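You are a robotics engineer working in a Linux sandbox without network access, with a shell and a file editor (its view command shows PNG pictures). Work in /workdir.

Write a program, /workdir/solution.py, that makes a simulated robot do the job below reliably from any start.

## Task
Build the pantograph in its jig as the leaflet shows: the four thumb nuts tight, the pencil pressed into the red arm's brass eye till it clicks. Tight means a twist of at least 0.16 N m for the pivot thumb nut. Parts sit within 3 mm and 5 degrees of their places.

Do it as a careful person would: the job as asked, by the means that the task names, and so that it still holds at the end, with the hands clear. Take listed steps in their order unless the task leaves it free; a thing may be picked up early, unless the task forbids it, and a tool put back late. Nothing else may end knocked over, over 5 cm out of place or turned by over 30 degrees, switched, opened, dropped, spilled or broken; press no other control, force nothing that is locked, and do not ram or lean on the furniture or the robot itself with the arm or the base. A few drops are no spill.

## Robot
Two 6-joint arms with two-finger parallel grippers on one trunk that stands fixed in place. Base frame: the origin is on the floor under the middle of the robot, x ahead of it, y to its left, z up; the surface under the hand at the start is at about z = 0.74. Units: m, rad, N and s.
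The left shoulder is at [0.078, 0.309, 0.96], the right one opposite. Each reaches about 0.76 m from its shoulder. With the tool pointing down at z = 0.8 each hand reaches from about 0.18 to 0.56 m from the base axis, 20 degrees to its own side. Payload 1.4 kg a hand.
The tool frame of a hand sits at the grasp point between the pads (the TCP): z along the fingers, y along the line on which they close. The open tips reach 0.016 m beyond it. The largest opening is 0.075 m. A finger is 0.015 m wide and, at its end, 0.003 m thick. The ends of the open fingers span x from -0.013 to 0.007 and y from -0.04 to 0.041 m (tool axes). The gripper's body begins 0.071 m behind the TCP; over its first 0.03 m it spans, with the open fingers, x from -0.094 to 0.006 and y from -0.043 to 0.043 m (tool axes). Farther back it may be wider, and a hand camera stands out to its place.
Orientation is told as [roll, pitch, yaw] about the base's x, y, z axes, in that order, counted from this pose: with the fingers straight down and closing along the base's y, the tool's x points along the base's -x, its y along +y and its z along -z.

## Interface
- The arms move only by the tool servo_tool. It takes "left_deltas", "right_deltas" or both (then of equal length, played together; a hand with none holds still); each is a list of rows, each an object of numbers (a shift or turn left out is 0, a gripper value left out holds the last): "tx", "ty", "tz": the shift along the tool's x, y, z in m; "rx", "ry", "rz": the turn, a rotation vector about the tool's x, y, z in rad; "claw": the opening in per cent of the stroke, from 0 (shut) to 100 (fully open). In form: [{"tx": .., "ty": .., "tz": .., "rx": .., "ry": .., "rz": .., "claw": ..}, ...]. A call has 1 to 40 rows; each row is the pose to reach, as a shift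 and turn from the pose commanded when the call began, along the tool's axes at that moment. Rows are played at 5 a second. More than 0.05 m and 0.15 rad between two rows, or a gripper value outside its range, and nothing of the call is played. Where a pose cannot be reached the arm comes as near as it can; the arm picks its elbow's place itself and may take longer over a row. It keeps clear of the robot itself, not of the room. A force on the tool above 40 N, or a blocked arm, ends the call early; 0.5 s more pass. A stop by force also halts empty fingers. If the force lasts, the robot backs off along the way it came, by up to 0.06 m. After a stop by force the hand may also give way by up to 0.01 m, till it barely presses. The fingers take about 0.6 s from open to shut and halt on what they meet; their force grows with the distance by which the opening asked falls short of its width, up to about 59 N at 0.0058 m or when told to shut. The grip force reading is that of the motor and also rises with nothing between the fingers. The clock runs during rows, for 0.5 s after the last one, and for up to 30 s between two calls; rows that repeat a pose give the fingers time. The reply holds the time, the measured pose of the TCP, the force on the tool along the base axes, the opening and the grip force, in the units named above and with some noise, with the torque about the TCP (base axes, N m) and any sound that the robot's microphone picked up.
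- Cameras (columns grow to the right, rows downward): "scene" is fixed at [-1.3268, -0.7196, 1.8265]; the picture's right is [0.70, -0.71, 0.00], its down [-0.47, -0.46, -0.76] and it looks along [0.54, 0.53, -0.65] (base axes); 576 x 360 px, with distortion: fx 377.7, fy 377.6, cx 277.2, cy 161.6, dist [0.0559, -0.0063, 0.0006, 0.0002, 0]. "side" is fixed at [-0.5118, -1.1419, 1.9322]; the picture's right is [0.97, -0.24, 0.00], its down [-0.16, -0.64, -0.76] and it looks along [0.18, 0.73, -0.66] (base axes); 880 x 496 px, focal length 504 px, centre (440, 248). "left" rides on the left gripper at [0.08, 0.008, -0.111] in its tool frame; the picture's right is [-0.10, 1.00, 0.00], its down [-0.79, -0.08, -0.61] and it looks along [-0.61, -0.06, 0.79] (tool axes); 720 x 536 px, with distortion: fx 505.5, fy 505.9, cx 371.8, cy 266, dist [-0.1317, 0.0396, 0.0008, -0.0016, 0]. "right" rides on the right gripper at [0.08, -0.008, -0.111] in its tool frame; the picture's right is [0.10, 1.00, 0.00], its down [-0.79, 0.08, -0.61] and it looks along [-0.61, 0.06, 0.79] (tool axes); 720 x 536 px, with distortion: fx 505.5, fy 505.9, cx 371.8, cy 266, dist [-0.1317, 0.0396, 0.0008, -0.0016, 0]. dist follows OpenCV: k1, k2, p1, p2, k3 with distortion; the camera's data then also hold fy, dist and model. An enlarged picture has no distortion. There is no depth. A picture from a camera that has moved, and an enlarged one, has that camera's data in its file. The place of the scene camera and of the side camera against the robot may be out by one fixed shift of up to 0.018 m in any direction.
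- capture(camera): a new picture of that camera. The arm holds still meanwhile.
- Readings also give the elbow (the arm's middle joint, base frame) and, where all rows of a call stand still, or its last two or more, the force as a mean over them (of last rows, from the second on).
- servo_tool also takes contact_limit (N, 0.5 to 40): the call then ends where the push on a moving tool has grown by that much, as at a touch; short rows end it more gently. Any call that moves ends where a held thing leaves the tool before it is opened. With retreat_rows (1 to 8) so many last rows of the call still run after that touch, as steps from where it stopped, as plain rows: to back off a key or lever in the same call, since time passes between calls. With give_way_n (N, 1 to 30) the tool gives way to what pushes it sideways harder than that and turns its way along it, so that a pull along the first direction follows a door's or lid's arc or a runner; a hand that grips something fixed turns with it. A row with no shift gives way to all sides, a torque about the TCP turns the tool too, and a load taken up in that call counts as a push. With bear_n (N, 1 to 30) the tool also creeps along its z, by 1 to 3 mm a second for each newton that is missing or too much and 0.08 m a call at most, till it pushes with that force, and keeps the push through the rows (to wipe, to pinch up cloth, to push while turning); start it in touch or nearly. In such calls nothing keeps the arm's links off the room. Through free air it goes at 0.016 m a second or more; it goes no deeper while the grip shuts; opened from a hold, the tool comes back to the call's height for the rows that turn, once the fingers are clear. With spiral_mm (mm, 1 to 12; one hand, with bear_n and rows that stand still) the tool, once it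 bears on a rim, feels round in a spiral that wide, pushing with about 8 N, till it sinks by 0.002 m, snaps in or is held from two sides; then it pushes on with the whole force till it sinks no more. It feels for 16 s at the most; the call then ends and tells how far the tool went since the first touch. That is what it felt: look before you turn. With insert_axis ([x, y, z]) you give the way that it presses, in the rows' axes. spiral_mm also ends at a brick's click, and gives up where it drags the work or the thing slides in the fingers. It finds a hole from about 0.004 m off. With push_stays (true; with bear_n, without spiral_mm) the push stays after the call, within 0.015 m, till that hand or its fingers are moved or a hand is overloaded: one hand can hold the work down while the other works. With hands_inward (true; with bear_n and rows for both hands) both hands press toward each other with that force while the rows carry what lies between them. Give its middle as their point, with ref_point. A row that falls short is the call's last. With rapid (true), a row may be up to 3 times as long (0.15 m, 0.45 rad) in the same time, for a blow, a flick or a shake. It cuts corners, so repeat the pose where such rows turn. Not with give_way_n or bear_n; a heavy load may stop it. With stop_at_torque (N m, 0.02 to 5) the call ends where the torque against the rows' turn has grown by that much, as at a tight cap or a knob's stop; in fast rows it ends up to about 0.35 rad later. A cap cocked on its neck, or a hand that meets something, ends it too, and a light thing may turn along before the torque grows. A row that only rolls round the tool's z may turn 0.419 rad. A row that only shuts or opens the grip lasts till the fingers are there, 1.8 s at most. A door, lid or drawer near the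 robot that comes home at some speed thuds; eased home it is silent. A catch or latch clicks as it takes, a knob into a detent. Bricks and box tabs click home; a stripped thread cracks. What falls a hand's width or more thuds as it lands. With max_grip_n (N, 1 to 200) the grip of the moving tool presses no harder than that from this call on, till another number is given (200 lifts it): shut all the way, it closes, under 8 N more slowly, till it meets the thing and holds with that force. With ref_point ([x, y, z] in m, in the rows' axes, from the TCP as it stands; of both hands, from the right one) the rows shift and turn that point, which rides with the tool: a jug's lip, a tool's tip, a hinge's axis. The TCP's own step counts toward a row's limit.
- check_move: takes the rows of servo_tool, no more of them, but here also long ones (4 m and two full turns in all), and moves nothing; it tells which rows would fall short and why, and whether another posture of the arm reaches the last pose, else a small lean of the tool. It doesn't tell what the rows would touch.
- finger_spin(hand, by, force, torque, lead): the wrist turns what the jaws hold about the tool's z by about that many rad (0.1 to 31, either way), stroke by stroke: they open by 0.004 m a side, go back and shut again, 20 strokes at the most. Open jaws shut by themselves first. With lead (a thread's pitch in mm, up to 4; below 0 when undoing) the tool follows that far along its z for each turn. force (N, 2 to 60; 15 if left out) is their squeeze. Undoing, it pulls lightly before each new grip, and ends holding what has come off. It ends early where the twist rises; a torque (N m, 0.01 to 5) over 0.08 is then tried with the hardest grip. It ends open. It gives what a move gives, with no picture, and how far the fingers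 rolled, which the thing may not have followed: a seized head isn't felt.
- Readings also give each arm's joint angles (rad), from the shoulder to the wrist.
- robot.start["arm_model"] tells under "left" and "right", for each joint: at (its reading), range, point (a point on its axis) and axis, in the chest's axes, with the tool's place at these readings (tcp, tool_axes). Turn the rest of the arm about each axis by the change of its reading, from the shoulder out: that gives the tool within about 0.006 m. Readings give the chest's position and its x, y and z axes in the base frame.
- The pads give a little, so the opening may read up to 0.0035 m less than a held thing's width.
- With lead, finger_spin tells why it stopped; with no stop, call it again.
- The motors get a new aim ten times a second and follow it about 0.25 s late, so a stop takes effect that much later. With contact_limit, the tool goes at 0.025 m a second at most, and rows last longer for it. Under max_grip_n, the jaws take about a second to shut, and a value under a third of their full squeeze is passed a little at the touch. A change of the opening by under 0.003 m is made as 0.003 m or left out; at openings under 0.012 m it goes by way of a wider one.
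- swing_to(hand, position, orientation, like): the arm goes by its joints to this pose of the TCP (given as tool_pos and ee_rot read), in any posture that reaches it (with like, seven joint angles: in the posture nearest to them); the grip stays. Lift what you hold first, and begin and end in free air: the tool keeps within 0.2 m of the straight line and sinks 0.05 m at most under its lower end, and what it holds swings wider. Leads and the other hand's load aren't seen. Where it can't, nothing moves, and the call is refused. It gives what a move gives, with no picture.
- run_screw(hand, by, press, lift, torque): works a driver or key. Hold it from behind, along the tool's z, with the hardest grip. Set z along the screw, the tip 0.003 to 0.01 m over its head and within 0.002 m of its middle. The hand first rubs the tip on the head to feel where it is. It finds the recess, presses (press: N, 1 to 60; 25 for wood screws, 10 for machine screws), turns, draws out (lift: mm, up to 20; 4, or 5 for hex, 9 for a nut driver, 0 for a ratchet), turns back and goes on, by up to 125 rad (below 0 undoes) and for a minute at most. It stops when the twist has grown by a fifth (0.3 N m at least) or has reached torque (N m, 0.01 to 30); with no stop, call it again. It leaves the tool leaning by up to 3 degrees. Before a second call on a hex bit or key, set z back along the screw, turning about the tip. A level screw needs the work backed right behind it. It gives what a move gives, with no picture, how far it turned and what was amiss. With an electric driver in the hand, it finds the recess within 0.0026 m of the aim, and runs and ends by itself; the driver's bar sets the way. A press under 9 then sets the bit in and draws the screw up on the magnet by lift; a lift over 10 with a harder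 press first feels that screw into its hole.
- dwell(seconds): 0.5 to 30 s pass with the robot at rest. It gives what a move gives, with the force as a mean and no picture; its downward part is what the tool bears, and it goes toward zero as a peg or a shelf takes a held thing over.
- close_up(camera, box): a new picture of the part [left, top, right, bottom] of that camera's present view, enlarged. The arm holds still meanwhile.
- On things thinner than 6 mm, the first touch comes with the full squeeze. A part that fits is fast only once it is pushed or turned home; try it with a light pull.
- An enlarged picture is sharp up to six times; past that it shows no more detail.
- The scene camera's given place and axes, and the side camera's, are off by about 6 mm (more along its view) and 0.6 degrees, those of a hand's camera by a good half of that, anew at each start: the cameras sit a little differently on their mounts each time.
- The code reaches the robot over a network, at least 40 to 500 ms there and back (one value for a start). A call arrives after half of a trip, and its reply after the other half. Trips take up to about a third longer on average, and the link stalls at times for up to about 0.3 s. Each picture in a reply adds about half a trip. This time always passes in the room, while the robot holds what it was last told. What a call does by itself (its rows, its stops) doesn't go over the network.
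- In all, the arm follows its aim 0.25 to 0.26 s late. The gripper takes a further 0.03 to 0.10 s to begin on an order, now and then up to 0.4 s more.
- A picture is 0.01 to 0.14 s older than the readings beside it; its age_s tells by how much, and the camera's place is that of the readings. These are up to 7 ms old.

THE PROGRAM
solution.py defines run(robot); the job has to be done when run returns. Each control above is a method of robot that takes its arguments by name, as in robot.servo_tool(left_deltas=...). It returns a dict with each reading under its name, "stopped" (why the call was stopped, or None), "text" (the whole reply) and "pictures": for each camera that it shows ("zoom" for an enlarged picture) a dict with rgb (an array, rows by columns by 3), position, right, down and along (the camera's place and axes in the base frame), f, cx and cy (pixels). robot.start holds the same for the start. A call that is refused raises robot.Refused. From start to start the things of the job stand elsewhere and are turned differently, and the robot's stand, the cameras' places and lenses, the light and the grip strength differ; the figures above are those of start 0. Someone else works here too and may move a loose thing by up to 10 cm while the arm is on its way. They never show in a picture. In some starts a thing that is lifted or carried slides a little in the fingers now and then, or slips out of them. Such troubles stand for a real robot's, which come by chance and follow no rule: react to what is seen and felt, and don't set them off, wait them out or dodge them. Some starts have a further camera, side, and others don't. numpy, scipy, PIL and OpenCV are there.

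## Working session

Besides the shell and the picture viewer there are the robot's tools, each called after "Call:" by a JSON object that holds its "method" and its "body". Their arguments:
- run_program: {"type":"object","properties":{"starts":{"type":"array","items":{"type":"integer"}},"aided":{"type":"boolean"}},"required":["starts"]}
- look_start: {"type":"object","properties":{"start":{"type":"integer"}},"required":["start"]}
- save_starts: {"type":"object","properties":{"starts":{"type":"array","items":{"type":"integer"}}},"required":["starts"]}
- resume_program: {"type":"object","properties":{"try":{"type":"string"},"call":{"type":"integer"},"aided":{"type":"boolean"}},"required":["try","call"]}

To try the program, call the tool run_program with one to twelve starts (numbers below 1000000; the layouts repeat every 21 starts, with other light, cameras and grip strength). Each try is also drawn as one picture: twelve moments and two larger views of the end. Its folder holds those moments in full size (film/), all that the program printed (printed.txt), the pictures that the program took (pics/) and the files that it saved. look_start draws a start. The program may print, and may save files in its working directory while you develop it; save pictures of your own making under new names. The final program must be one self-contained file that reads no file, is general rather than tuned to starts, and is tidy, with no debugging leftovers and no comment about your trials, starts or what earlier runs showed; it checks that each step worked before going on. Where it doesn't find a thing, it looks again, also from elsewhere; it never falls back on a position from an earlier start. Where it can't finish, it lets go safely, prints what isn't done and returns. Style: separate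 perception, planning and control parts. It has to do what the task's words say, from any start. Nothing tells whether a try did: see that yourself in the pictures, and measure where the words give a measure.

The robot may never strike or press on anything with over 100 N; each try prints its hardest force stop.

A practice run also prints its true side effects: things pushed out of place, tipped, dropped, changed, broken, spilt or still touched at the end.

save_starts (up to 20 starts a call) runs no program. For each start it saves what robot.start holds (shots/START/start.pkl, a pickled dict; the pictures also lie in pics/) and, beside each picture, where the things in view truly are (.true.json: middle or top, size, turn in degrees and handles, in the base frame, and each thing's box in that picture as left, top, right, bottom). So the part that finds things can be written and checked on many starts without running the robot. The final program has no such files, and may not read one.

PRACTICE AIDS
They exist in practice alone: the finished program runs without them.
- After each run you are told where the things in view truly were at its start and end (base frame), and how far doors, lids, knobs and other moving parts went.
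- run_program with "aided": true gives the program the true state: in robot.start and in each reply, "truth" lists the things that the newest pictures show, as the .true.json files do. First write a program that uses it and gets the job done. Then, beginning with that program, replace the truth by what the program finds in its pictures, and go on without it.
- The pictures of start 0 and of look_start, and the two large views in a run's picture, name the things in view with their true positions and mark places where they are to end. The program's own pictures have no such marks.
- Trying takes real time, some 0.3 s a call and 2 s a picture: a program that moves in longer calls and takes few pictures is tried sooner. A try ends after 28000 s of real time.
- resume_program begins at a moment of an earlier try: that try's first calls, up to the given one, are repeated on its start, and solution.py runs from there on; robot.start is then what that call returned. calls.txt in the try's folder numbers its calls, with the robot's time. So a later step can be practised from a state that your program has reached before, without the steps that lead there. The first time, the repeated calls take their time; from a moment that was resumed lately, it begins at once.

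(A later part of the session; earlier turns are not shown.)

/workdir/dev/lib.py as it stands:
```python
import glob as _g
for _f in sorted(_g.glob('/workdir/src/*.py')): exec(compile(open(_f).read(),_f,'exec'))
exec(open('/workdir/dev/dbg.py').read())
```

```bash
cd /workdir; cat src/40_parts.py src/50_scene.py
```

```text
# ----------------------------------------------------------------------------
# Perception: finding loose things by their colours and outlines
# ----------------------------------------------------------------------------

# Limits on the logarithms of a pixel's light, red, blue (each over green) and cyan (blue over red),
# all against the table's. A material may have several sets of limits.
MATERIALS = {
    "black": ({"light": (-9, -0.25), "red": (0.09, 0.38), "blue": (-0.05, 0.4)},
              {"light": (-9, -0.62), "red": (0.01, 0.54), "blue": (-0.22, 0.4), "cyan": (-9, 0.08)}),
    "white": ({"light": (-0.4, 9), "red": (0.1, 0.37), "blue": (-0.04, 0.4)},),
    "steel": ({"light": (-0.6, 9), "red": (0.08, 0.38), "blue": (-0.05, 0.4)},),
    "teal": ({"light": (-9, 0.3), "cyan": (0.075, 0.7), "red": (-0.7, 0.05), "blue": (-0.06, 0.28)},),
    "blue": ({"red": (-0.9, 0.12), "blue": (0.28, 9)},),
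    "red": ({"red": (0.6, 9), "blue": (-0.09, 0.4)},),
    "yellow": ({"light": (0, 9), "red": (0.08, 0.5), "blue": (-9, -0.24)},),
    "gold": ({"red": (0.1, 1.0), "blue": (-9, -0.45)}, {"red": (0.08, 0.42), "blue": (-9, -0.27)}),
    "brown": ({"light": (-9, 0.2), "red": (0.47, 0.85), "blue": (-0.55, -0.08)},),
    "wood": ({"light": (-0.4, 9), "red": (0.15, 0.52), "blue": (-0.27, -0.04)},),
    "table": ({"light": (-0.7, 9), "red": (-0.08, 0.09), "blue": (-0.14, 0.14), "cyan": (-0.2, 0.1)},),
}
USUAL_TABLE = np.array([115, 148, 125])
Finding = namedtuple("Finding", "kind pose score")
Match = namedtuple("Match", "gain cover pose")


def table_colour(picture):
    colours = picture.smooth[::4, ::4][picture.hidden[::4, ::4] == 0]
    red, green, blue = colours.T
    table = colours[(green > 1.1 * red) & (green > 1.02 * blue) & (blue > 0.85 * red) & (green > 50)]
    return np.median(table, 0) if len(table) > 600 else None


class Materials(dict):
    """For each material, how well each pixel fits it: from 0 to 1, and 0 where hidden."""

    def __init__(self, picture, table):
        red, green, blue = np.log((picture.smooth + 4) / (table + 4)).astype(np.float32).transpose(2, 0, 1)
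        glare = np.clip((picture.smooth[..., 1] - 215) / 40, 0, 1)
        self.channels = {"light": green, "red": red - green, "blue": (blue - green) * (1 + 0.7 * glare), "cyan": blue - red}
        self.visible = (picture.hidden == 0).astype(np.float32)

    def __missing__(self, stuff):
        fits = [np.minimum.reduce([np.minimum(self.channels[name] - low, high - self.channels[name])
                                   / (0.25 if name == "light" else 0.06) for name, (low, high) in limits.items()])
                for limits in MATERIALS[stuff]]
        self[stuff] = np.clip(0.5 + np.maximum.reduce(fits), 0, 1) * self.visible
        return self[stuff]


def window(image, low, high):
    """A part of an image, with zeros beyond its border."""
    return cv2.warpAffine(image, np.array([[1.0, 0, -low[0]], [0, 1, -low[1]]]), tuple(map(int, high - low)),
                          flags=cv2.INTER_NEAREST)


def match_outline(picture, materials, shape, T, reach=0):
    """How well a shape covers its materials, at the best shift within reach pixels, and its pose there."""
    pieces = [(piece.stuff, piece.solid.at(T)) for piece in shape.pieces if piece.solid]
    middle = pieces[0][1].middle
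    rim = int(np.clip(0.004 * picture.scale(middle), 3, 14))
    at = np.clip(picture.project(apply(T, shape.corners)), -300, 1000)
    low, high = at.min(0).astype(int) - rim - 1, at.max(0).astype(int) + rim + 2
    labels = np.zeros((high - low)[::-1], np.uint8)
    stuffs = list(dict.fromkeys(stuff for stuff, _ in pieces))
    for stuff, solid in sorted(pieces, key=lambda piece: -norm(piece[1].middle - picture.eye)):
        outline = cv2.convexHull(((picture.project(solid.corners) - low) * 4).round().astype(np.int32))
        cv2.fillConvexPoly(labels, outline, 1 + stuffs.index(stuff), shift=2)
    gain = 0
    ground = np.maximum(*(window(materials[stuff], low - reach, high + reach) for stuff in ("table", "wood")))
    for label, stuff in enumerate(stuffs, 1):
        inside = (labels == label).astype(np.float32)
        around = cv2.dilate(inside, np.ones((2 * rim + 1, 2 * rim + 1), np.uint8)) * (labels == 0)
        image = window(materials[stuff], low - reach, high + reach)
        gain += (cv2.matchTemplate(image, inside - 0.4 * around, cv2.TM_CCORR)
                 - 0.5 * cv2.matchTemplate(ground * (1 - image), inside, cv2.TM_CCORR))
    _, best, _, place = cv2.minMaxLoc(gain)
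    point = picture.on_level(picture.project(middle) + place - reach, middle[2])[0]
    return Match(best, best / (1 + np.count_nonzero(labels)), shifted(T, point - middle))


def surrounded(picture, materials, centre, radius, stuff):
    """The share of a material on a visible circle of pixels."""
    pixels = centre + radius * ring_edges(0, 1, 48).point[:, :2]
    shown = picture.shows(pixels)
    return picture.sample(materials[stuff], pixels)[shown].sum() / max(shown.sum(), 20)


@functools.cache
def resting_poses(kind):
    """The ways in which a thing may rest on a floor at z = 0, with its main piece over the origin."""
    steps = np.arange(24) * np.pi / 12
    turns = [rz(a) for a in steps[:{"thumb nut": 1, "pencil": 0, "post holder": 12}.get(kind, 6)]]
    tilts = {"pivot post": (1.57, 1.05), "tracer post": (1.57, 1.05), "anchor block": (1.57,), "pencil": (1.75, 1.35)}
    turns += [rz(a) @ ry(tilt) for a in steps for tilt in tilts.get(kind, ())]
    shape = SHAPES[kind]
    return [pose(-R @ shape.solids[0].middle * (1, 1, 0) - Z * (shape.corners @ R[2]).min(), R) for R in turns]


def in_own_axes(T, shift, turn, about):
    """The covariance of T's twist, from deviations in the base's axes at one of its points."""
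    carry = adjoint(inv(T) @ pose(apply(T, about)))
    return carry @ spread(shift, turn) @ carry.T


def refine(picture, shape, T, reach, rise=0.002, tilt=0.03):
    covariance = in_own_axes(T, (0.01, 0.01, rise), (tilt, tilt, 0.2), shape.solids[0].middle)
    return fit_edges([(picture, shape.edges)], T, covariance, narrowing(reach))


def blobs(mask):
    mask = cv2.morphologyEx(mask.astype(np.uint8), cv2.MORPH_OPEN, np.ones((3, 3), np.uint8))
    count, labels, stats, centres = cv2.connectedComponentsWithStats(mask)
    return [(labels == k, stats[k], centres[k]) for k in np.argsort(-stats[:, 4])[:40] if k and stats[k, 4] > 40]


def rate(picture, materials, kind, fit):
    """How much a fitted pose explains, and how far it can be believed."""
    shape = SHAPES[kind]
    shown = picture.shows(picture.project(apply(fit.pose, shape.corners))).mean()
    rare = 0.3 < fit.pose[2, 2] < 0.9 or (kind == "anchor block" and fit.pose[2, 2] < 0.9)
    match = match_outline(picture, materials, shape, fit.pose, 1)
    return (match.gain * (0.5 + fit.support) * (0.85 if rare else 1),
            Finding(kind, fit.pose, min(0.6 * match.cover + 0.4 * fit.support * shown, 0.25 + fit.support)))


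def best_pose(picture, materials, kind, pixel, floor, reach):
    """Tries all ways of resting for a thing whose main piece shows near a pixel."""
    shape, matches = SHAPES[kind], []
    for rest in resting_poses(kind):
        point = picture.on_level(pixel, floor + apply(rest, shape.solids[0].middle)[2])[0]
        matches.append(match_outline(picture, materials, shape, shifted(rest, (*point[:2], floor)), reach))
    matches.sort(key=lambda match: -match.gain)
    if matches[0].cover < 0.3:
        return None
    tried = matches[:2]
    for tilted in (lambda T: T[2, 2] > 0.9, lambda T: abs(T[2, 2]) < 0.3):
        tried += [m for m in matches[2:] if tilted(m.pose) and m.gain > 0.75 * matches[0].gain][:1]
    scale = picture.scale(matches[0].pose[:3, 3])
    fits = [refine(picture, shape, m.pose, max(3, 0.0025 * scale), tilt=0.02 if m.pose[2, 2] > 0.9 else 0.08) for m in tried]
    return max((rate(picture, materials, kind, fit) for fit in fits), key=lambda rated: rated[0])[1]


def find_compact(picture, materials, kind, floor_at, known=()):
    """Finds things of a kind that is about as long as wide. floor_at maps a pixel to the floor under it."""
    shape, found = SHAPES[kind], []
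    main = shape.solids[0]
    explained = np.zeros_like(picture.hidden)
    for solid in known:
        picture.paint(explained, solid.corners, 2)
    for _ in range(3):
        before = len(found)
        for _, (_, _, width, height, area), centre in blobs((materials[shape.pieces[0].stuff] > 0.5) & (explained == 0)):
            floor, ground = floor_at(centre)
            size = picture.scale(picture.on_level(centre, floor)[0]) * main.radius
            if not 0.4 < area / size ** 2 < 9 or max(width, height) > 8 * size:
                continue
            ground = "brown" if kind == "pencil in stand" else ground
            if ground is None or surrounded(picture, materials, centre, max(width, height) / 2 + 0.3 * size, ground) < 0.2:
                continue
            reach = int(max(0.5 * size, max(width, height) / 2 - 0.5 * size))
            finding = best_pose(picture, materials, kind, centre, floor, reach)
            if finding and finding.score > 0.6:
                found.append(finding)
                picture.paint(explained, apply(finding.pose, shape.corners), 3)
        if len(found) == before:
            break
    return found


def find_bars(picture, materials, kind, top):
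    """Finds the arms of a kind whose top faces lie about at a given height."""
    shape, found = SHAPES[kind], []
    stuff, half = materials[shape.pieces[0].stuff], shape.pieces[0].half[0]
    for mask, _, _ in blobs(stuff > 0.5)[:4]:
        points = picture.on_level(np.argwhere(mask)[::7, ::-1], top - 0.001)
        middle = np.median(points, 0)
        for _ in range(3):
            _, sizes, axes = np.linalg.svd(points - points.mean(0), full_matrices=False)
            aside = abs((points - middle) @ axes[1])
            points, middle = points[aside <= max(0.013, np.median(aside))], points.mean(0)
        length, width = sizes[:2] / np.sqrt(len(points))
        if length < 0.014 or not 0.003 < width < 0.009:
            continue
        axis = -axes[0] * np.sign(axes[0, 0])
        along = np.arange(-0.35, 0.35, 0.002)
        pixels = picture.project(middle + axis * along[:, None, None] + axes[1] * np.array([-0.0055, 0.0055])[:, None])
        profile = (2 * picture.sample(stuff, pixels).max(1) - 1) * picture.shows(pixels).all(1)
        apart = abs(along - along[:, None])
        score = (np.where(apart < half, 1, -1.0 * (apart < half + 0.02)) * profile).sum(1)
        best = score.argmax()
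        if (score > score[best] - 1.5).sum() > 8 or score[best] < 22:
            continue
        T = pose((middle + axis * along[best]) * (1, 1, 0) + Z * (top - ARM_THICKNESS), rz(heading(axis)))
        fit = refine(picture, shape, T, 0.003 * picture.scale(middle), tilt=0.01)
        if fit.support > 0.7:
            T = fit.pose
            if kind == "pencil arm":
                ends = apply(T, [[(side * PITCH, y, ARM_THICKNESS) for y in (-0.006, 0.006)] for side in (1, -1)])
                red = (2 * picture.sample(stuff, picture.project(ends)).mean(1) - 1) * picture.shows(picture.project(ends)).all(1)
                T = T @ pose(R=rz(np.pi * (red[0] > red[1] + 0.5)))
            found.append(Finding(kind, T, fit.support * min(1.0, 0.5 + score[best] * 0.0006 / half)))
    return found


def find_things(picture, materials, floor_at, kinds, ignored=()):
    """Finds things of some kinds. Large ones come first, as their colours also fit smaller ones."""
    found = []
    for kind in BARS + ("post holder", "pencil in stand", "anchor block", "tracer post", "pivot post", "thumb nut", "pencil"):
        if kind in kinds or kind == "anchor arm":
            known = [solid for finding in found for solid in SHAPES[finding.kind].at(finding.pose)
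                     if finding.kind != "post holder"] + list(ignored)
            found += (find_bars(picture, materials, kind, REST_TOP + ARM_THICKNESS) if kind in BARS
                      else find_compact(picture, materials, kind, floor_at, known))
    return found

# ----------------------------------------------------------------------------
# Perception: the scene as it is known, kept up to date from the hand cameras
# ----------------------------------------------------------------------------

class Thing:
    def __init__(self, kind, T, score=1.0):
        self.kind, self.pose, self.score = kind, T, score
        self.seat = None

    @property
    def shape(self):
        return SHAPES[self.kind]

    @property
    def solids(self):
        return self.shape.at(self.pose)

    @property
    def middle(self):
        return self.solids[0].middle

    def matches(self, finding):
        apart = apply(inv(self.pose), apply(finding.pose, self.shape.solids[0].middle)) - self.shape.solids[0].middle
        return finding.kind == self.kind and norm(apart * ((0.1, 1, 1) if self.kind in BARS else 1)) < 0.016


def pixel_doubt(picture, T, covariance, points):
    """How far, in pixels, the visible points of a body may lie from where they are expected."""
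    at = picture.project(apply(T, points))
    J = np.stack([picture.project(apply(T @ from_twist(d * 1e-5), points)) - at for d in np.eye(6)], -1) / 1e-5
    variance = np.einsum("nak,kl,nal->n", J, covariance, J)[picture.shows(at)]
    return float(np.sqrt(np.percentile(variance, 80))) if len(variance) else 0.0


class Scene:
    GRID = np.stack(np.meshgrid(np.arange(-0.348, 0.65, 0.004), np.arange(-0.748, 0.95, 0.004), -JIG_THICKNESS,
                                indexing="ij"), -1)[:, :, 0]

    def __init__(self):
        self.jig = None
        self.things = []
        self.table_colours = {}
        self.seen_table, self.seen_white = np.zeros((2, *self.GRID.shape[:2]), bool)

    def loose(self, *kinds):
        return sorted((thing for thing in self.things if thing.kind in kinds and thing.seat is None),
                      key=lambda thing: -thing.score)

    def seated(self, seat):
        return next((thing for thing in self.things if thing.seat == seat), None)

    def on_board(self, point):
        place = apply(inv(self.jig), point)[:2]
        return bool((BOARD[0, :2] < place).all() and (place < BOARD[2, :2]).all())

    def fixtures(self):
        """The jig, its prop, and the rails under the arms that lie on their rest."""
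        solids = SHAPES["board"].at(self.jig @ pose(BOARD.mean(0))) + SHAPES["prop"].at(self.jig @ PROP)
        for thing in self.loose(*BARS):
            if not self.on_board(thing.middle):
                solids += [SHAPES["rail"].solids[0].at(thing.pose @ pose(X * x)) for x in (-0.045, 0.045)]
        return solids

    def paper(self):
        """The cells of the table that the leaflet covers."""
        covered = self.seen_white & ~self.seen_table & (self.GRID[..., 0] > BOARD[2, 0] + 0.02)
        covered = cv2.morphologyEx(covered.astype(np.uint8), cv2.MORPH_CLOSE, np.ones((15, 15), np.uint8))
        return cv2.morphologyEx(covered * ~self.seen_table, cv2.MORPH_OPEN, np.ones((13, 13), np.uint8)) > 0

    def view(self, arm, data):
        """A picture from where the camera truly is, with the gripper masked."""
        arm.calibration.drift(arm.q)
        picture, tool = Picture(data, arm.calibration.camera(arm.q, arm.slack)), arm.pose
        if arm.held:
            arm.held.pose = tool @ arm.hold
        return picture.without([solid.at(tool) for solid in fingers(arm.opening) + [RAIL]], picture.f[0] / 100)

    def materials(self, arm, picture):
        colour = table_colour(picture) if picture.dist.any() or arm.name not in self.table_colours else None
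        if colour is not None:
            self.table_colours[arm.name] = colour
        return Materials(picture, self.table_colours.get(arm.name, USUAL_TABLE))

    def locate_hand(self, arm, picture):
        """Corrects the arm's calibration, and the picture's pose, by the jig's edges."""
        calibration, found = arm.calibration, None
        edges = jig_edges([thing.seat for thing in self.things])
        if self.jig is None:
            found = detect_jig(picture)
            if found is None:
                return False
            self.jig = pose([*found.pose[:2, 3], TABLE + JIG_THICKNESS], rz(heading(found.pose[:, 0])))
        H = calibration.sensitivity(arm.q, arm.slack, self.jig)
        covariance = calibration.doubt(H) + spread(0.0002, 0.0004)
        reach, guess = 2.5 * pixel_doubt(picture, self.jig, covariance, edges.point), self.jig
        if found or calibration.last_fix is None or reach > picture.f[0] / 12:
            found = found or detect_jig(picture)
            if found is None:
                return False
            reach, guess = 4, found.pose
        hiding = [solid for thing in self.things for solid in thing.solids] + SHAPES["prop"].at(self.jig @ PROP)
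        fit = fit_edges([(picture.without(hiding, picture.f[0] / 120), lambda eye: edges)], guess, covariance,
                        narrowing(max(reach, picture.f[0] / 80)), self.jig)
        if fit.support < 0.6 or fit.count < 25:
            return False
        calibration.learn(H, covariance, to_twist(inv(self.jig) @ fit.pose), fit.information)
        calibration.last_fix = fit
        picture.pose = self.jig @ inv(fit.pose) @ picture.pose
        return True

    def floor_at(self, picture, pixel):
        """The height and the material of what a small thing at a pixel would stand on."""
        point = picture.on_level(pixel, self.jig[2, 3] + 0.012)[0]
        place = apply(inv(self.jig), point)[:2]
        if self.on_board(point):
            return self.jig[2, 3], "wood"
        return TABLE, "table" if (WORK_AREA[0] < place).all() and (place < WORK_AREA[1]).all() else None

    def search(self, arm, picture, kinds):
        """Adds the things of some kinds that a picture shows, and drops those that have gone."""
        materials = self.materials(arm, picture)
        built = [solid for thing in self.things if thing.seat or thing is arm.held for solid in thing.solids]
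        found = find_things(picture, materials, lambda pixel: self.floor_at(picture, pixel), kinds,
                            built + SHAPES["prop"].at(self.jig @ PROP))
        for thing in self.loose(*kinds):
            if thing is not arm.held and not any(map(thing.matches, found)) and self.has_gone(thing, picture, materials):
                self.things.remove(thing)
        for finding in found:
            score = finding.score - 0.3 * norm(finding.pose[:3, 3] - picture.eye)
            known = next((thing for thing in self.things if thing.matches(finding)), None)
            if known is None:
                self.things.append(Thing(finding.kind, finding.pose, score))
            elif known.seat is None and known is not arm.held and score > known.score - 0.03:
                known.pose, known.score = finding.pose, score
        pixels = picture.project(apply(self.jig, self.GRID))
        shown = picture.shows(pixels)
        self.seen_table |= shown & (picture.sample(materials["table"], pixels) > 0.9)
        self.seen_white |= shown & (picture.sample(materials["white"], pixels) > 0.6)

    def has_gone(self, thing, picture, materials):
        others = [solid for other in self.things if other is not thing for solid in other.solids]
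        if picture.without(blockers=others).sees(apply(thing.pose, thing.shape.skin)).mean() < 0.8:
            return False
        reach = int(0.005 * picture.scale(thing.middle))
        return match_outline(picture, materials, thing.shape, thing.pose, reach).cover < 0.3

    def measure(self, arm, picture, thing, T, rise=0.003, tilt=0.04, reach=0.002):
        """Fits a thing near T, as this camera sees it."""
        others = [solid for other in self.things if other is not thing for solid in other.solids]
        return refine(picture.without(blockers=others), thing.shape, T, reach * picture.scale(T[:3, 3]), rise, tilt)


def tool_picture(arm, data):
    """A picture in the tool's frame."""
    calibration = arm.calibration
    return Picture(data, calibration.mount @ from_twist(calibration.x[Calibration.CAMERA])).without([RAIL])


def locate_fingers(arm, pictures):
    """Corrects the camera's mount by the fingers' edges in pairs of a picture and the opening."""
    views = [(tool_picture(arm, data), lambda eye, edges=finger_edges(opening): edges) for data, opening in pictures]
    H = np.zeros((6, 36))
    H[:, Calibration.CAMERA] = -adjoint(views[0][0].pose)
    covariance = arm.calibration.doubt(H) + spread(0.0001, 0.0003)
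    fit = fit_edges(views, np.eye(4), covariance, (24, 16, 12, 8, 5, 3, 2, 2), noise=0.8)
    if fit.support > 0.6:
        arm.calibration.learn(H, covariance, to_twist(fit.pose), fit.information)
    return fit.support > 0.6


def locate_held(arm, pictures, shift=0.0015, turn=0.05):
    """Fits the held thing's pose in the tool's frame. It can slide and swing between the pads, and a round one can roll."""
    shape, hold, grasp = arm.held.shape, arm.hold, arm.grasp
    views = [(tool_picture(arm, data).without(blockers=fingers(grasp.width + 0.0008)), shape.edges) for data in pictures]
    covariance = in_own_axes(hold, (shift, 0.0004, shift), (0.008, turn, 0.008), grasp.point)
    covariance[5, 5] += (0.12 * grasp.round) ** 2
    reach = (2 * shift + 0.02 * turn) * max(picture.scale(hold[:3, 3]) for picture, _ in views)
    return fit_edges(views, hold, covariance, narrowing(reach))
```

```bash
cd /workdir; cat src/60_terrain.py src/62_grasps.py src/64_planner.py
```

```text
# ----------------------------------------------------------------------------
# Planning: the room that the hand has over the table
# ----------------------------------------------------------------------------

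MARGINS = (0.001, 0.003, 0.006, 0.012, 0.02)


FINGER_SKINS = [skin(solid, spacing) for solid, spacing in zip(FINGER_SOLIDS[1], (0.004, 0.009))]
BODY_SKIN = np.vstack([skin(PALM, 0.013), skin(WRIST, 0.025), skin(CAMERA_BODY, 0.009)])


def hand_points(opening):
    """Points on the fingertips, and on the rest of the hand."""
    tips, roots = (np.vstack([(points + Y * opening / 2) * (1, side, 1) for side in (-1, 1)]) for points in FINGER_SKINS)
    return tips, np.vstack([roots, BODY_SKIN])


class Terrain:
    """The height of all that stands on the table, also widened by each of the margins."""
    CELL = 0.002
    ORIGIN = np.array([-0.35, -0.75])
    SIZE = (500, 850)

    def __init__(self, scene, without=None):
        self.to_jig = inv(scene.jig)
        self.height = np.full(self.SIZE, TABLE, np.float32)
        self.height[:, int((WORK_AREA[1, 1] - self.ORIGIN[1]) / self.CELL):] = TABLE + CLUTTER_HEIGHT
        paper = cv2.resize(scene.paper().astype(np.uint8), self.SIZE[::-1], interpolation=cv2.INTER_NEAREST)
        self.height = np.maximum(self.height, TABLE + np.minimum(cv2.distanceTransform(paper, cv2.DIST_L2, 3) * 0.006, 0.3))
        for solid in scene.fixtures() + [s for thing in scene.things if thing is not without for s in thing.solids]:
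            outline = cv2.convexHull((self.cells(solid.corners)[:, ::-1] * 8).round().astype(np.int32))
            mask = cv2.fillConvexPoly(np.zeros(self.SIZE, np.uint8), outline, 1, shift=3) > 0
            self.height[mask] = np.maximum(self.height[mask], solid.corners[:, 2].max())
        self.widened = np.stack([cv2.dilate(self.height, cv2.getStructuringElement(
            cv2.MORPH_ELLIPSE, (2 * int(margin / self.CELL) + 1,) * 2)).ravel() for margin in MARGINS], 1)

    def cells(self, points):
        return (points @ self.to_jig[:2, :3].T + self.to_jig[:2, 3] - self.ORIGIN) / self.CELL

    def over(self, points):
        """How high points are over the terrain, for each margin."""
        cells = np.clip(self.cells(points) + 0.5, 0, np.subtract(self.SIZE, 1)).astype(int)
        return points[..., 2:] - self.widened[cells[..., 0] * self.SIZE[1] + cells[..., 1]]

    def crowding(self, tools, opening):
        """The cost of the hand's nearness to things at many poses; infinite where it would touch."""
        tips, body = hand_points(opening)
        costs = []
        for batch in np.array_split(tools, len(tools) // 200 + 1):
            tip_room, body_room = (self.over(np.einsum("nab,pb->npa", batch[:, :3, :3], points) + batch[:, None, :3, 3]).min(1)
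                                   for points in (tips, body))
            costs.append((tip_room[:, :4] < (0.0005, 0.001, 0.0015, 0.002)) @ (1e6, 1.5, 0.6, 0.2)
                         + (body_room[:, 1:] < (0.002, 0.005, 0.008, 0.012)) @ (1e6, 2.0, 0.6, 0.2))
        costs = np.concatenate(costs)
        return np.where(costs < 1e5, costs, np.inf)

# ----------------------------------------------------------------------------
# Planning: how each part may be held
# ----------------------------------------------------------------------------

Grasp = namedtuple("Grasp", "tool point width round cost")
TIP_OUTLINE = np.array([(7.3, 12.8), (-7, 15), (-31, -16), (7.5, -16)]) / 1000
LEANS = np.radians([-42, -32, -20, -10, 0, 10, 20, 28, 35, 41, 46, 50, 54, 58, 62, 65])


def pad_point(lean, depth):
    """The middle of a leaning pad, at a given height over its lowest corner."""
    height = TIP_OUTLINE @ (np.sin(lean), np.cos(lean))
    height = height.max() - height - depth
    ends = [a + (b - a) * p / (p - q) for a, b, p, q in zip(TIP_OUTLINE, np.roll(TIP_OUTLINE, 1, 0), height, np.roll(height, 1))
            if p * q < 0]
    tip = TIP_OUTLINE[:2].mean(0)
    x, z = np.mean([tip + (end - tip) * min(1, 0.02 / norm(end - tip)) for end in ends], 0)
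    return np.array([x, 0, z])


def grasps_at(point, width, depth, is_round, yaws=(0,), cost=0.0, lying=0):
    """Grasps at a point of a part, for all leans. lying is 1 or -1 for the two ways along a part on its side."""
    point = np.array(point, float)
    found = []
    for yaw, lean in itertools.product(yaws, LEANS):
        R = tool_turn(yaw, lean + lying * np.pi / 2)
        found.append(Grasp(pose(point - R @ pad_point(lean, depth), R), point, width, is_round, cost))
    return found


@functools.cache
def grasps_of(kind):
    quarter = np.arange(6) * np.pi / 12
    if kind in POSTS:
        return (grasps_at(Z * 0.045, 0.006, 0.009, True, quarter, 0.3) + grasps_at(Z * 0.026, 0.018, 0.005, False)
                + sum((grasps_at(Z * 0.046, 0.006, 0.006, True, cost=0.5, lying=way)
                       + grasps_at(Z * 0.019, 0.018, 0.005, False, lying=way) for way in (-1, 1)), []))
    if kind == "anchor block":
        return (grasps_at(Z * 0.04, 0.006, 0.007, True, quarter, 0.5) + grasps_at(Z * 0.026, 0.032, 0.005, False)
                + sum((grasps_at(Z * 0.039, 0.006, 0.006, True, cost=0.5, lying=way) for way in (-1, 1)), []))
    if kind == "thumb nut":
        return grasps_at(Z * 0.009, 0.026, 0.006, True)
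    if kind in BARS:
        offsets = (-0.025, 0, 0.025) if kind == "link arm" else (-0.07, -0.028, 0.028, 0.07)
        return sum((grasps_at((x, 0, z), 0.018, depth, False, (0, np.pi), cost + 12 * abs(x))
                    for x in offsets for z, depth, cost in ((0.003, 0.006, 0), (0.004, 0.003, 1.5))), [])
    return (grasps_at(Z * 0.067, 0.008, 0.008, True)
            + sum((grasps_at(Z * 0.066, 0.008, 0.004, True, cost=0.5, lying=way)
                   + grasps_at(Z * 0.047, 0.016, 0.005, True, lying=way) for way in (-1, 1)), []))


@functools.cache
def symmetries_of(kind):
    """The turns about its own axis that leave a part as it is."""
    count = 1 if kind in BARS else 4 if kind in POSTS + ("anchor block",) else 24
    return np.array([pose(R=rz(2 * np.pi * k / count)) for k in range(count)])


def nearest_alike(kind, T, other):
    """Of the poses in which a part looks as at T, the nearest to another."""
    alike = T @ symmetries_of(kind)
    return alike[np.einsum("nab,ab->n", alike[:, :3, :3], other[:3, :3]).argmax()]

# ----------------------------------------------------------------------------
# Planning: which hand takes a part, how, and by which way
# ----------------------------------------------------------------------------

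Move = namedtuple("Move", "cost arm grasp goal final")
HOVER = 0.045
FINGER_ROOM = 0.012


def posture_cost(arm, tools):
    """How awkward tool poses are for an arm; infinite where they are out of reach."""
    q = arm.calibration.motors(tools)
    room = joint_room(q)
    lean = np.arccos(np.clip(-tools[:, 2, 2], -1, 1))
    cost = 0.8 * lean ** 2 + 0.15 * q[:, 5] ** 2 + 2 * np.clip(1 - room / 0.12, 0, 1) + np.clip(1.2 - q[:, 2], 0, 1) ** 2 * 2
    return np.where(room > 0, cost, np.inf)


def holding_costs(arm, terrain, kind, poses):
    """The cost of each grasp on a part at each pose, at its best symmetry, and that symmetry."""
    grasps, symmetries = grasps_of(kind), symmetries_of(kind)
    tools = np.array(poses)[:, None, None] @ symmetries @ np.array([grasp.tool for grasp in grasps])[:, None]
    costs = np.full(tools.shape[:3], np.inf)
    fit = (abs(tools[..., 2, 1]) < 0.2) & (tools[..., 2, 2] < -0.3)
    raised = tools[fit].copy()
    raised[:, 2, 3] += HOVER
    costs[fit] = posture_cost(arm, tools[fit]) + 0.3 * posture_cost(arm, raised)
    widths = np.array([grasp.width for grasp in grasps])[:, None]
    for width in np.unique(widths):
        chosen = np.isfinite(costs) & (widths == width)
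        if chosen.any():
            costs[chosen] += terrain.crowding(tools[chosen], width + FINGER_ROOM)
    return costs.min(2), costs.argmin(2)


def relay_poses(scene, terrain, kind):
    """Places on the jig, or on the arms that lie in it, where a part can be put down to be taken anew."""
    shape, poses = SHAPES[kind], []
    if kind in BARS:
        turns, spots = [rz(np.pi + a) for a in np.radians([-40, -20, 0, 12, 24, 36])], (0.07, 0.107, 0.14)
        spots = itertools.product(spots, np.arange(-0.12, 0.121, 0.015))
    else:
        lying = kind in POSTS + ("pencil",)
        turns = [rz(a) @ ry(np.pi / 2) for a in np.arange(12) * np.pi / 6] if lying else [np.eye(3)]
        spots = itertools.product((0.025, 0.107, 0.19), (-0.15, -0.075, 0, 0.075, 0.15))
    for (x, y), R in itertools.product(spots, turns):
        T = scene.jig @ pose(np.array([x, y, 0]) - R @ shape.middle * (1, 1, 0), R)
        points = apply(T, shape.skin)
        points[:, 2] -= points[:, 2].min()
        rise = -terrain.over(points * (1, 1, 0))
        floor = rise[:, 3].max()
        bearing = points[rise[:, 0] > floor - 0.0015]
        if kind in BARS:
            along = (bearing - apply(T, shape.middle)) @ T[:3, 0]
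            steady = len(along) and min(along.max(), -along.min()) > 0.035 and floor < TABLE + SHOULDER + ARM_THICKNESS + 0.002
        else:
            sockets = np.linalg.norm(points[:, None, :2] - apply(scene.jig, list(SEAT.values()))[:, :2], axis=2)
            steady = len(bearing) == len(points) and sockets.min() > 0.025 and floor < scene.jig[2, 3] + 0.002
        if steady:
            poses.append(shifted(T, Z * (floor - apply(T, shape.corners)[:, 2].min())))
    return poses


def plan_move(scene, arms, thing, goal, goal_cost=None, shunned=()):
    """The first move of the cheapest way to bring a thing to its goal, with up to two relays, or None."""
    terrain = Terrain(scene, thing)
    grasps, symmetries = grasps_of(thing.kind), symmetries_of(thing.kind)
    base = np.array([2 + grasp.cost for grasp in grasps])
    for relays in (False, True):
        poses = [thing.pose, goal] + (relay_poses(scene, terrain, thing.kind) if relays else [])
        costs, turns = map(np.array, zip(*(holding_costs(arm, terrain, thing.kind, poses) for arm in arms)))
        if goal_cost:
            costs[:, 1] += [goal_cost(arm) for arm in arms]
        for arm, grasp in shunned:
            costs[arms.index(arm), 0] += [3 * (angle_between(g.tool[:3, 2], grasp.tool[:3, 2]) < 0.3) for g in grasps]
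        left = np.where(np.arange(len(poses)) == 1, 0, np.inf)
        for _ in range(2):
            onward = (costs + left[:, None]).min(1)
            left = np.minimum(left, (costs + onward[:, None] + base + 1).min((0, 2)))
            left[0] = np.inf
        total = costs[:, :1] + costs + left[:, None] + base
        a, p, g = np.unravel_index(total.argmin(), total.shape)
        if total[a, p, g] < (np.inf if relays else 8):
            first, second = symmetries[turns[a, 0, g]], symmetries[turns[a, p, g]]
            grasp = grasps[g]._replace(tool=first @ grasps[g].tool, point=apply(first, grasps[g].point))
            return Move(total[a, p, g], arms[a], grasp, poses[p] @ second @ inv(first), p == 1)
    return None


def transit(arm, terrain, goal, opening):
    """A route to the goal's joint angles on which the hand and its load pass over everything."""
    points = np.vstack(hand_points(opening) + ((apply(arm.hold, arm.held.shape.skin),) if arm.held else ()))
    speed = arm.chain.jacobian((arm.q + goal) / 2) @ (goal - arm.q)
    count = int(max(norm(speed[:3]) / 0.03, norm(speed[3:]) / 0.1, abs(goal - arm.q).max() / 0.12)) + 1
    route = np.linspace(arm.q, goal, count + 1)
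    tools = np.array([arm.calibration.tool(q, 0) for q in route])
    room = np.array([terrain.over(apply(T, points))[:, -1].min() for T in tools])
    if count > 1:
        lift = np.clip(0.025 - room, 0, 0.3)
        lift = np.max(lift[:, None] - 0.015 * abs(np.arange(count + 1) - np.arange(count + 1)[:, None]), 0)
        route = [q if rise <= 0 else np.clip(arm.calibration.motors(shifted(T, Z * rise)), *JOINT_RANGE.T)
                 for q, T, rise in zip(route, tools, lift)]
    return list(route) + [goal]


def view_pose(arm, terrain, point, distance, yaws=None):
    """Joint angles from which the hand's camera looks well down on a point, or None."""
    azimuth = heading(point - arm.chain.shoulder)
    sight = arm.calibration.mount[:3, 3] + distance * unit(arm.calibration.mount[:3, :3] @ (0, -0.2, 1))
    yaws = azimuth + np.linspace(-1.2, 1.2, 9) if yaws is None else yaws
    turns = [tool_turn(yaw, lean) for yaw in yaws for lean in np.linspace(-0.3, 1, 14)]
    tools = np.array([pose(point - R @ sight, R) for R in turns])
    costs = posture_cost(arm, tools) + 1.5 * (tools[:, 2, :3] @ unit(sight - arm.calibration.mount[:3, 3]) + 1)
    costs += terrain.crowding(tools, STROKE) if terrain else np.where(tools[:, 2, 3] > TABLE + 0.16, 0, np.inf)
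    return arm.calibration.motors(tools[costs.argmin()]) if np.isfinite(costs.min()) else None
```

```bash
cd /workdir; cat src/70_arm.py src/80_worker.py; cat dev/dbg.py dev/t8.py dev/lay.py
```

```text
# ----------------------------------------------------------------------------
# Control: one arm. Its joints are springs with friction, so each is aimed past its goal.
# ----------------------------------------------------------------------------

STIFFNESS = np.array([80, 75, 80, 10, 10, 10.0])
LAG = np.array([8, 24, 19, 15, 13, 13]) / 1000
SAG = np.array([0, 4, 4, 0, 0, 0]) / 1000
SCATTER = np.array([1.5, 2.5, 4.0, 4, 2.5, 2.5]) / 1000
HOME = np.array([-0.6, 0.0, 1.55, 1.35, np.pi / 2, 0])
SUBSETS = np.array(list(itertools.product((False, True), repeat=6)))


class Trouble(Exception):
    """A step did not go as planned."""


class Arm:
    def __init__(self, robot, name):
        start = robot.start
        self.robot, self.name = robot, name
        first, second = start["arm_model"][name]["point"][:2]
        self.chain = Chain(-1 if name == "left" else 1, np.add(start["chest position"], [*first[:2], second[2]]))
        self.q, self.slack = np.delete(start[name + "_joint angles"], 2), np.zeros(6)
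        self.read(start)
        self.aim = self.q.copy()
        self.ahead, self.behind = LAG - SAG, LAG + SAG
        mount = inv(self.chain.tool(self.q)) @ reported_pose(start["pictures"][name])
        self.calibration = Calibration(self.chain, mount)
        self.held = self.hold = self.grasp = self.last_picture = None
        self.home, self.parked = HOME, False

    @property
    def pose(self):
        return self.calibration.tool(self.q, self.slack)

    def read(self, reply, route=()):
        """Takes in a reply's readings. route is the way that the joints were meant to come."""
        q = np.delete(reply[self.name + "_joint angles"], 2)
        T = self.chain.tool(q)
        R = Rotation.from_euler("xyz", reply[self.name + "_ee_rot"]).as_matrix() @ DOWN
        miss = np.r_[reply[self.name + "_tool_pos"] - T[:3, 3], rotvec(R @ T[:3, :3].T)]
        weight = np.r_[5, 5, 5, 1, 1, 1]
        J = self.chain.jacobian(q) * weight[:, None]
        self.arrive(q + np.linalg.solve(J.T @ J + np.eye(6), J.T @ (miss * weight)), route)
        self.opening, self.squeeze = reply[self.name + "_opening"], reply[self.name + "_finger_force"]
        self.force = np.array(reply.get(self.name + "_mean force", reply[self.name + "_contact_force"]))
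        self.reply = reply

    def arrive(self, q, route=()):
        slack = np.clip(self.slack - (q - self.q) / PLAY, -1, 1)
        for point in route:
            slack = np.where(abs(q - point) > 0.012, np.sign(point - q), slack)
        self.q, self.slack = q, slack

    def picture(self, box=None):
        if box is None:
            data = self.robot.capture(camera=self.name)["pictures"][self.name]
        else:
            data = self.robot.close_up(camera=self.name, box=[int(side) for side in box])["pictures"]["zoom"]
        self.arrive(self.chain.joints(reported_pose(data) @ inv(self.calibration.mount)))
        self.last_picture = data
        return data

    def play(self, aims, opening=None, route=(), **options):
        """Plays joint aims as rows, with further rows where a step is too long."""
        steps, last = [], self.aim
        for aim in np.clip(aims, HARD_RANGE[:, 0], HARD_RANGE[:, 1]):
            speeds = [self.chain.jacobian(q) @ (aim - last) for q in (last, (last + aim) / 2, aim)]
            count = int(max(max(norm(v[:3]) / 0.046, norm(v[3:]) / 0.14) for v in speeds)) + 1
            steps += list(np.linspace(last, aim, count + 1)[1:])
            last = aim
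        while steps:
            batch, steps, origin = steps[:40], steps[40:], inv(self.chain.tool(self.aim))
            rows = [dict(zip(("tx", "ty", "tz", "rx", "ry", "rz"), map(float, to_twist(origin @ self.chain.tool(aim)))))
                    for aim in batch]
            if opening is not None:
                rows = [dict(row, claw=float(np.clip(100 * opening / STROKE, 0, 100))) for row in rows]
            reply = self.robot.servo_tool(**{self.name + "_deltas": rows}, **options)
            self.aim = batch[-1]
            self.read(reply, route)
            if reply["stopped"]:
                self.recover()
                raise Trouble(f"the {self.name} arm was stopped: {reply['stopped']}")

    def recover(self):
        """After a stop the commanded pose is unknown: rises, then sets it anew."""
        up = self.chain.tool(self.q)[2, :3]
        rows = [dict(zip(("tx", "ty", "tz"), map(float, up * rise))) for rise in np.linspace(0.01, 0.07, 7)]
        self.read(self.robot.servo_tool(**{self.name + "_deltas": rows}))
        self.aim = np.clip(self.q, JOINT_RANGE[:, 0], JOINT_RANGE[:, 1])
        T = self.chain.tool(self.aim)
        orientation = Rotation.from_matrix(T[:3, :3] @ DOWN).as_euler("xyz")
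        self.read(self.robot.swing_to(hand=self.name, position=T[:3, 3].tolist(), orientation=orientation.tolist()))

    def lead(self, direction):
        """How far past its goal each joint has to be aimed; direction runs from -1 to 1."""
        return (self.ahead - self.behind) / 2 + direction * (self.ahead + self.behind) / 2

    def learn_lag(self, before, direction):
        ran = (abs(direction) > 0.99) & ((self.q - before) * direction > 0.004)
        lag = np.clip((self.aim - self.q) * direction, 0, 2 * LAG + 0.005)
        self.ahead = self.ahead + 0.25 * (lag - self.ahead) * (ran & (direction > 0))
        self.behind = self.behind + 0.25 * (lag - self.behind) * (ran & (direction < 0))

    def run(self, route, opening=None, rest=1, push=None, **options):
        """Takes the joints along a route. push is a force at a point of the tool, to add to the rows."""
        before, trail, aims = self.q, self.q, []
        for q in route:
            trail = q - np.clip(q - trail, -0.004, 0.004)
            direction = (q - trail) / 0.004
            aims.append(q + self.lead(direction) + self.calibration.x[Calibration.SLACK] * direction)
            if push is not None:
                aims[-1] = aims[-1] + self.chain.jacobian(q, push[1])[:3].T @ push[0] / STIFFNESS
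        self.play(aims + aims[-1:] * rest, opening, route[:-1], **options)
        if push is None:
            self.learn_lag(before, direction)

    def line(self, T, step=0.02, start=None):
        """The joints' route for a straight move of the tool."""
        start = self.pose if start is None else start
        turn = rotvec(T[:3, :3] @ start[:3, :3].T)
        shift = T[:3, 3] - start[:3, 3]
        count = int(max(norm(shift), 0.3 * norm(turn)) / step) + 1
        return [self.calibration.motors(pose(start[:3, 3] + shift * k, rot(turn * k) @ start[:3, :3]))
                for k in np.linspace(0, 1, count + 1)[1:]]

    def move(self, T, step=0.02, **options):
        self.run(self.line(T, step), **options)

    def miss(self, T, point=(0, 0, 0)):
        """The shift of a point of the tool and the turn that are left to reach T, in the base's axes."""
        now = self.pose
        return np.r_[apply(T, point) - apply(now, point), rotvec(T[:3, :3] @ now[:3, :3].T)]

    def settle(self, T, within, point=(0, 0, 0), tries=8):
        """Nudges the joints till the tool is within the given shifts and turns of T."""
        for _ in range(tries):
            miss = self.miss(T, point) / within
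            if norm(miss) < 1:
                return True
            J = self.chain.jacobian(self.q, point) / np.reshape(within, (6, 1))
            best = (np.inf, None)
            for subset in SUBSETS[1:]:
                step = np.zeros(6)
                step[subset] = np.linalg.solve(J[:, subset].T @ J[:, subset] + np.eye(subset.sum()) / 0.05 ** 2,
                                               J[:, subset].T @ miss)
                cost = norm(miss - J @ step) ** 2 + norm(J[:, subset] * SCATTER[subset]) ** 2
                best = min(best, (cost, step), key=lambda option: option[0])
            before, direction = self.q, np.sign(best[1])
            goal = before + best[1] + self.calibration.x[Calibration.SLACK] * (self.slack + direction) * abs(direction)
            self.play([goal + self.lead(direction)])
            self.learn_lag(before, direction)
        return norm(self.miss(T, point) / within) < 1

    def grip(self, opening, force=200):
        self.play([self.aim], opening, max_grip_n=force)

# ----------------------------------------------------------------------------
# Control: looking around, going about, and taking things
# ----------------------------------------------------------------------------

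STOCK = {"pivot post": 3, "tracer post": 1, "anchor block": 1, "anchor arm": 1, "link arm": 2, "pencil arm": 1,
         "thumb nut": 4, "pencil in stand": 1, "post holder": 1}
LOOKOUTS = {"right": ((0.02, -0.34), (0.27, -0.36), (0.29, -0.1), (-0.03, -0.1)),
            "left": ((0.29, 0.03), (0.1, 0.34), (-0.03, 0.05))}
GRASP_WITHIN = np.array([0.0015, 0.0015, 0.0015, 0.03, 0.03, 0.03])


def zoom_box(picture, points, least=130):
    """A part of a whole picture that shows the points."""
    at = picture.project(points)
    at = at[picture.shows(at, -40)] if picture.shows(at, -40).any() else at
    size = np.array([picture.width, picture.height])
    half = np.array([1, 0.75]) * np.clip(((at.max(0) - at.min(0)) * (0.5, 0.67)).max() + 30, least / 2, size[1] * 0.66)
    centre = np.clip((at.max(0) + at.min(0)) / 2, half, size - half)
    return np.r_[centre - half, centre + half]


class Worker:
    def __init__(self, robot):
        self.arms = [Arm(robot, "right"), Arm(robot, "left")]
        self.scene = Scene()

    def look(self, arm):
        picture = self.scene.view(arm, arm.picture())
        self.scene.locate_hand(arm, picture)
        return picture

    def look_closely(self, arm, picture, points):
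        return self.scene.view(arm, arm.picture(zoom_box(picture, points)))

    def travel(self, arm, goal, opening=None):
        """Takes a hand to the goal's joint angles, with the other one out of the way."""
        for other in self.arms:
            if other is not arm and not other.parked:
                self.park(other)
        arm.parked = False
        self.fly(arm, goal, opening)

    def fly(self, arm, goal, opening=None):
        route = [goal] if self.scene.jig is None or arm.calibration.last_fix is None else transit(
            arm, Terrain(self.scene, arm.held), goal, max(arm.opening, opening or 0))
        arm.run(route, opening)

    def park(self, arm):
        self.fly(arm, arm.home)
        arm.parked = True

    def go_and_look(self, arm, point, distance=0.33, yaws=None, opening=0):
        terrain = Terrain(self.scene, arm.held) if arm.calibration.last_fix else None
        for farther in (0, 0.06, 0.12, 0.2):
            goal = view_pose(arm, terrain, point, distance + farther, yaws)
            if goal is not None:
                self.travel(arm, goal, None if arm.held else opening)
                return self.look(arm)
        return None

    def calibrate(self, arm):
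        """Finds the jig with an arm's camera, and the fingers in front of it."""
        side = -arm.chain.side
        spots = [(0.48, y * side, TABLE) for y in (0.08, 0.25, -0.06)] + [(0.36, 0.1 * side, TABLE), (0.6, 0.1 * side, TABLE)]
        if self.scene.jig is not None:
            spots.insert(0, apply(self.scene.jig, (RISE, 0.05 * side, 0)))
        for spot in spots:
            self.go_and_look(arm, np.array(spot), 0.38, opening=STROKE)
            if arm.calibration.last_fix:
                break
        else:
            raise Trouble(f"the {arm.name} camera does not find the jig")
        for turn in (0.5, -0.4, 0):
            pictures = []
            for opening, swing in ((STROKE, turn), (0, -turn)):
                spot = apply(self.scene.jig, (0.05, 0.09 * side, 0))
                self.go_and_look(arm, spot, 0.27, [heading(spot - arm.chain.shoulder) + swing], opening)
                pictures.append((arm.last_picture, arm.opening))
            if locate_fingers(arm, pictures):
                return
        raise Trouble(f"the {arm.name} camera does not find the fingers")

    def survey(self, arm, kinds, turn=0.0, enough=lambda: False):
        for x, y in LOOKOUTS[arm.name]:
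            point = apply(self.scene.jig, (x, y, -JIG_THICKNESS))
            azimuth = heading(point - arm.chain.shoulder)
            picture = self.go_and_look(arm, point, yaws=azimuth + turn + np.linspace(-0.3, 0.3, 3))
            if picture is not None:
                self.scene.search(arm, picture, kinds)
            if enough():
                break

    def prepare(self):
        for arm in self.arms:
            raised = shifted(arm.pose, Z * (1.04 - arm.pose[2, 3]))
            arm.run([np.clip(arm.calibration.motors(raised), *JOINT_RANGE.T), arm.home])
            arm.parked = True
        for arm in self.arms:
            self.calibrate(arm)
            self.survey(arm, STOCK)

    def examine(self, arm, thing):
        """Measures a loose thing from close by; None if it is no longer there."""
        picture = self.look(arm)
        materials = self.scene.materials(arm, picture)
        if thing.kind in BARS:
            reach = int(0.005 * picture.scale(thing.middle))
            match = match_outline(picture, materials, thing.shape, thing.pose, reach)
            fit = self.scene.measure(arm, picture, thing, thing.pose, 0.002, 0.01, 0.005)
        else:
            floor = self.scene.floor_at(picture, picture.project(thing.middle))[0]
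            reach = int(0.008 * picture.scale(thing.middle))
            finding = best_pose(picture, materials, thing.kind, picture.project(thing.middle), floor, reach)
            if finding is None or finding.score < 0.5:
                return None
            close = self.look_closely(arm, picture, apply(finding.pose, thing.shape.corners))
            fit = self.scene.measure(arm, close, thing, nearest_alike(thing.kind, finding.pose, thing.pose), 0.004, 0.06)
        return fit.pose if fit.support > 0.5 else None

    def pick(self, thing, move):
        arm, grasp = move.arm, move.grasp
        opening = grasp.width + FINGER_ROOM
        self.travel(arm, arm.calibration.motors(shifted(thing.pose @ grasp.tool, Z * HOVER)), opening + 0.016)
        seen = self.examine(arm, thing)
        if seen is None:
            raise Trouble(f"the {thing.kind} is not where it was")
        thing.pose = seen
        target, pad = seen @ grasp.tool, apply(inv(grasp.tool), grasp.point)
        arm.move(shifted(target, Z * 0.025), opening=opening)
        arm.settle(shifted(target, Z * 0.025), GRASP_WITHIN * (1.5, 1.5, 4, 1.5, 1.5, 1.5), pad)
        arm.move(target, 0.008)
        arm.settle(target, GRASP_WITHIN, pad)
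        hold = inv(arm.pose) @ seen
        arm.grip(0)
        if abs(arm.opening - grasp.width) > 0.0045:
            arm.grip(opening)
            raise Trouble(f"the fingers closed to {arm.opening:.4f} m on the {thing.kind}")
        slip = to_twist(pose(-pad) @ hold @ grasp.tool @ pose(pad)) * (1, 0, 1, 0, 1, 0)
        arm.held, arm.grasp, arm.hold = thing, grasp, pose(pad) @ from_twist(slip) @ pose(-pad) @ inv(grasp.tool)
        arm.move(shifted(target, Z * HOVER), 0.012)

    def check_hold(self, arm, picture):
        data = arm.picture(zoom_box(picture, apply(arm.pose @ arm.hold, arm.held.shape.corners)))
        fit = locate_held(arm, [data])
        if fit.support > 0.5:
            arm.hold = fit.pose
        return fit
import pickle, json, glob, time, sys, os
np.set_printoptions(precision=1,suppress=True,linewidth=170)
def draw(pic,items,name=None,k=1,mask=True,crop=None):
    im=pic.rgb[...,::-1].copy()
    if mask:
        c,_=cv2.findContours(pic.hidden,cv2.RETR_LIST,cv2.CHAIN_APPROX_NONE); cv2.drawContours(im,c,-1,(255,0,255),1)
    im=cv2.resize(im,None,fx=k,fy=k,interpolation=cv2.INTER_CUBIC)
    for pts,col in items:
        for u,v in (pic.project(pts)+.5)*k-.5:
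            if abs(u)<9000 and abs(v)<9000: cv2.circle(im,(int(u*16),int(v*16)),16,col,-1,cv2.LINE_AA,4)
    if crop is not None:
        u,v=(pic.project(crop[0])*k).astype(int); w=crop[1]; im=np.pad(im,((w,w),(w,w),(0,0))); u=np.clip(u,0,im.shape[1]-2*w); v=np.clip(v,0,im.shape[0]-2*w); im=im[v:v+2*w,u:u+2*w]
    im=im[::-1,::-1].copy()
    if name: cv2.imwrite(name,im)
    return im
def shown(pic,shape,T): return apply(T,shape.edges(apply(inv(T),pic.eye)).point)
def montage(ims,n,name):
    h=max(i.shape[0] for i in ims); w=max(i.shape[1] for i in ims)
    ims=[np.pad(i,((0,h-i.shape[0]),(0,w-i.shape[1]),(0,0))) for i in ims]
    while len(ims)%n: ims.append(ims[0]*0)
    cv2.imwrite(name,np.vstack([np.hstack(ims[i:i+n]) for i in range(0,len(ims),n)]))
def truth(s):
    seen=[]
    for f in glob.glob(f'/workdir/shots/{s}/pics/*.true.json'):
        for x in json.load(open(f))['things']:
            if not any(x['centre']==y['centre'] and x['name']==y['name'] for y in seen): seen.append(x)
    return seen
exec(open('/workdir/dev/lib.py').read())
class Fake: pass
JIG={0:(.342,-.02),1:(.342,.03),3:(.392,.08),4:(.442,-.02),5:(.342,-.02),6:(.442,.03),7:(.342,-.02),8:(.442,.13),9:(.342,-.02),10:(.392,.03)}
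R=Fake(); R.start=pickle.load(open('/workdir/shots/0/start.pkl','rb'))
arms=[Arm(R,n) for n in('right','left')]
for a in arms: print(a.chain.tool(HOME)[:3,3]*100)
print([len(p) for p in hand_points(.02)], {k:len(grasps_of(k)) for k in ('pivot post','anchor block','link arm','thumb nut','pencil')})
for s in range(21):
    for x in truth(s):
        if x['name'] in('post holder',): print(s,x['centre'],end='; ')
print()
for s in range(25):
    for x in truth(s):
        if x['name'] in('side upright','brass thumb nut'): print(s,x['name'][0],x['centre'][:2],end='; '); break
import json,pickle,numpy as np
for s in range(21):
    T={}
    import glob
    seen=[]
    for f in glob.glob(f'shots/{s}/pics/*.true.json'):
        for x in json.load(open(f))['things']:
            if not any(x['centre']==y['centre'] and x['name']==y['name'] for y in seen): seen.append(x)
    g=lambda n:' '.join(f"({x['centre'][0]*100:.0f},{x['centre'][1]*100:.0f}"+(f" L{x['yaw']:.0f}" if x['tilt']>3 else '')+')' for x in seen if x['name']==n)
    a=[x for x in seen if x['name']=='anchor arm'][0]
    print(s,'P',g('pivot post'),'T',g('tracer post'),'A',g('anchor block'),'N',g('pivot thumb nut'),'pen',g('pantograph pencil'),'Y',g('anchor arm'),a['yaw'])
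```

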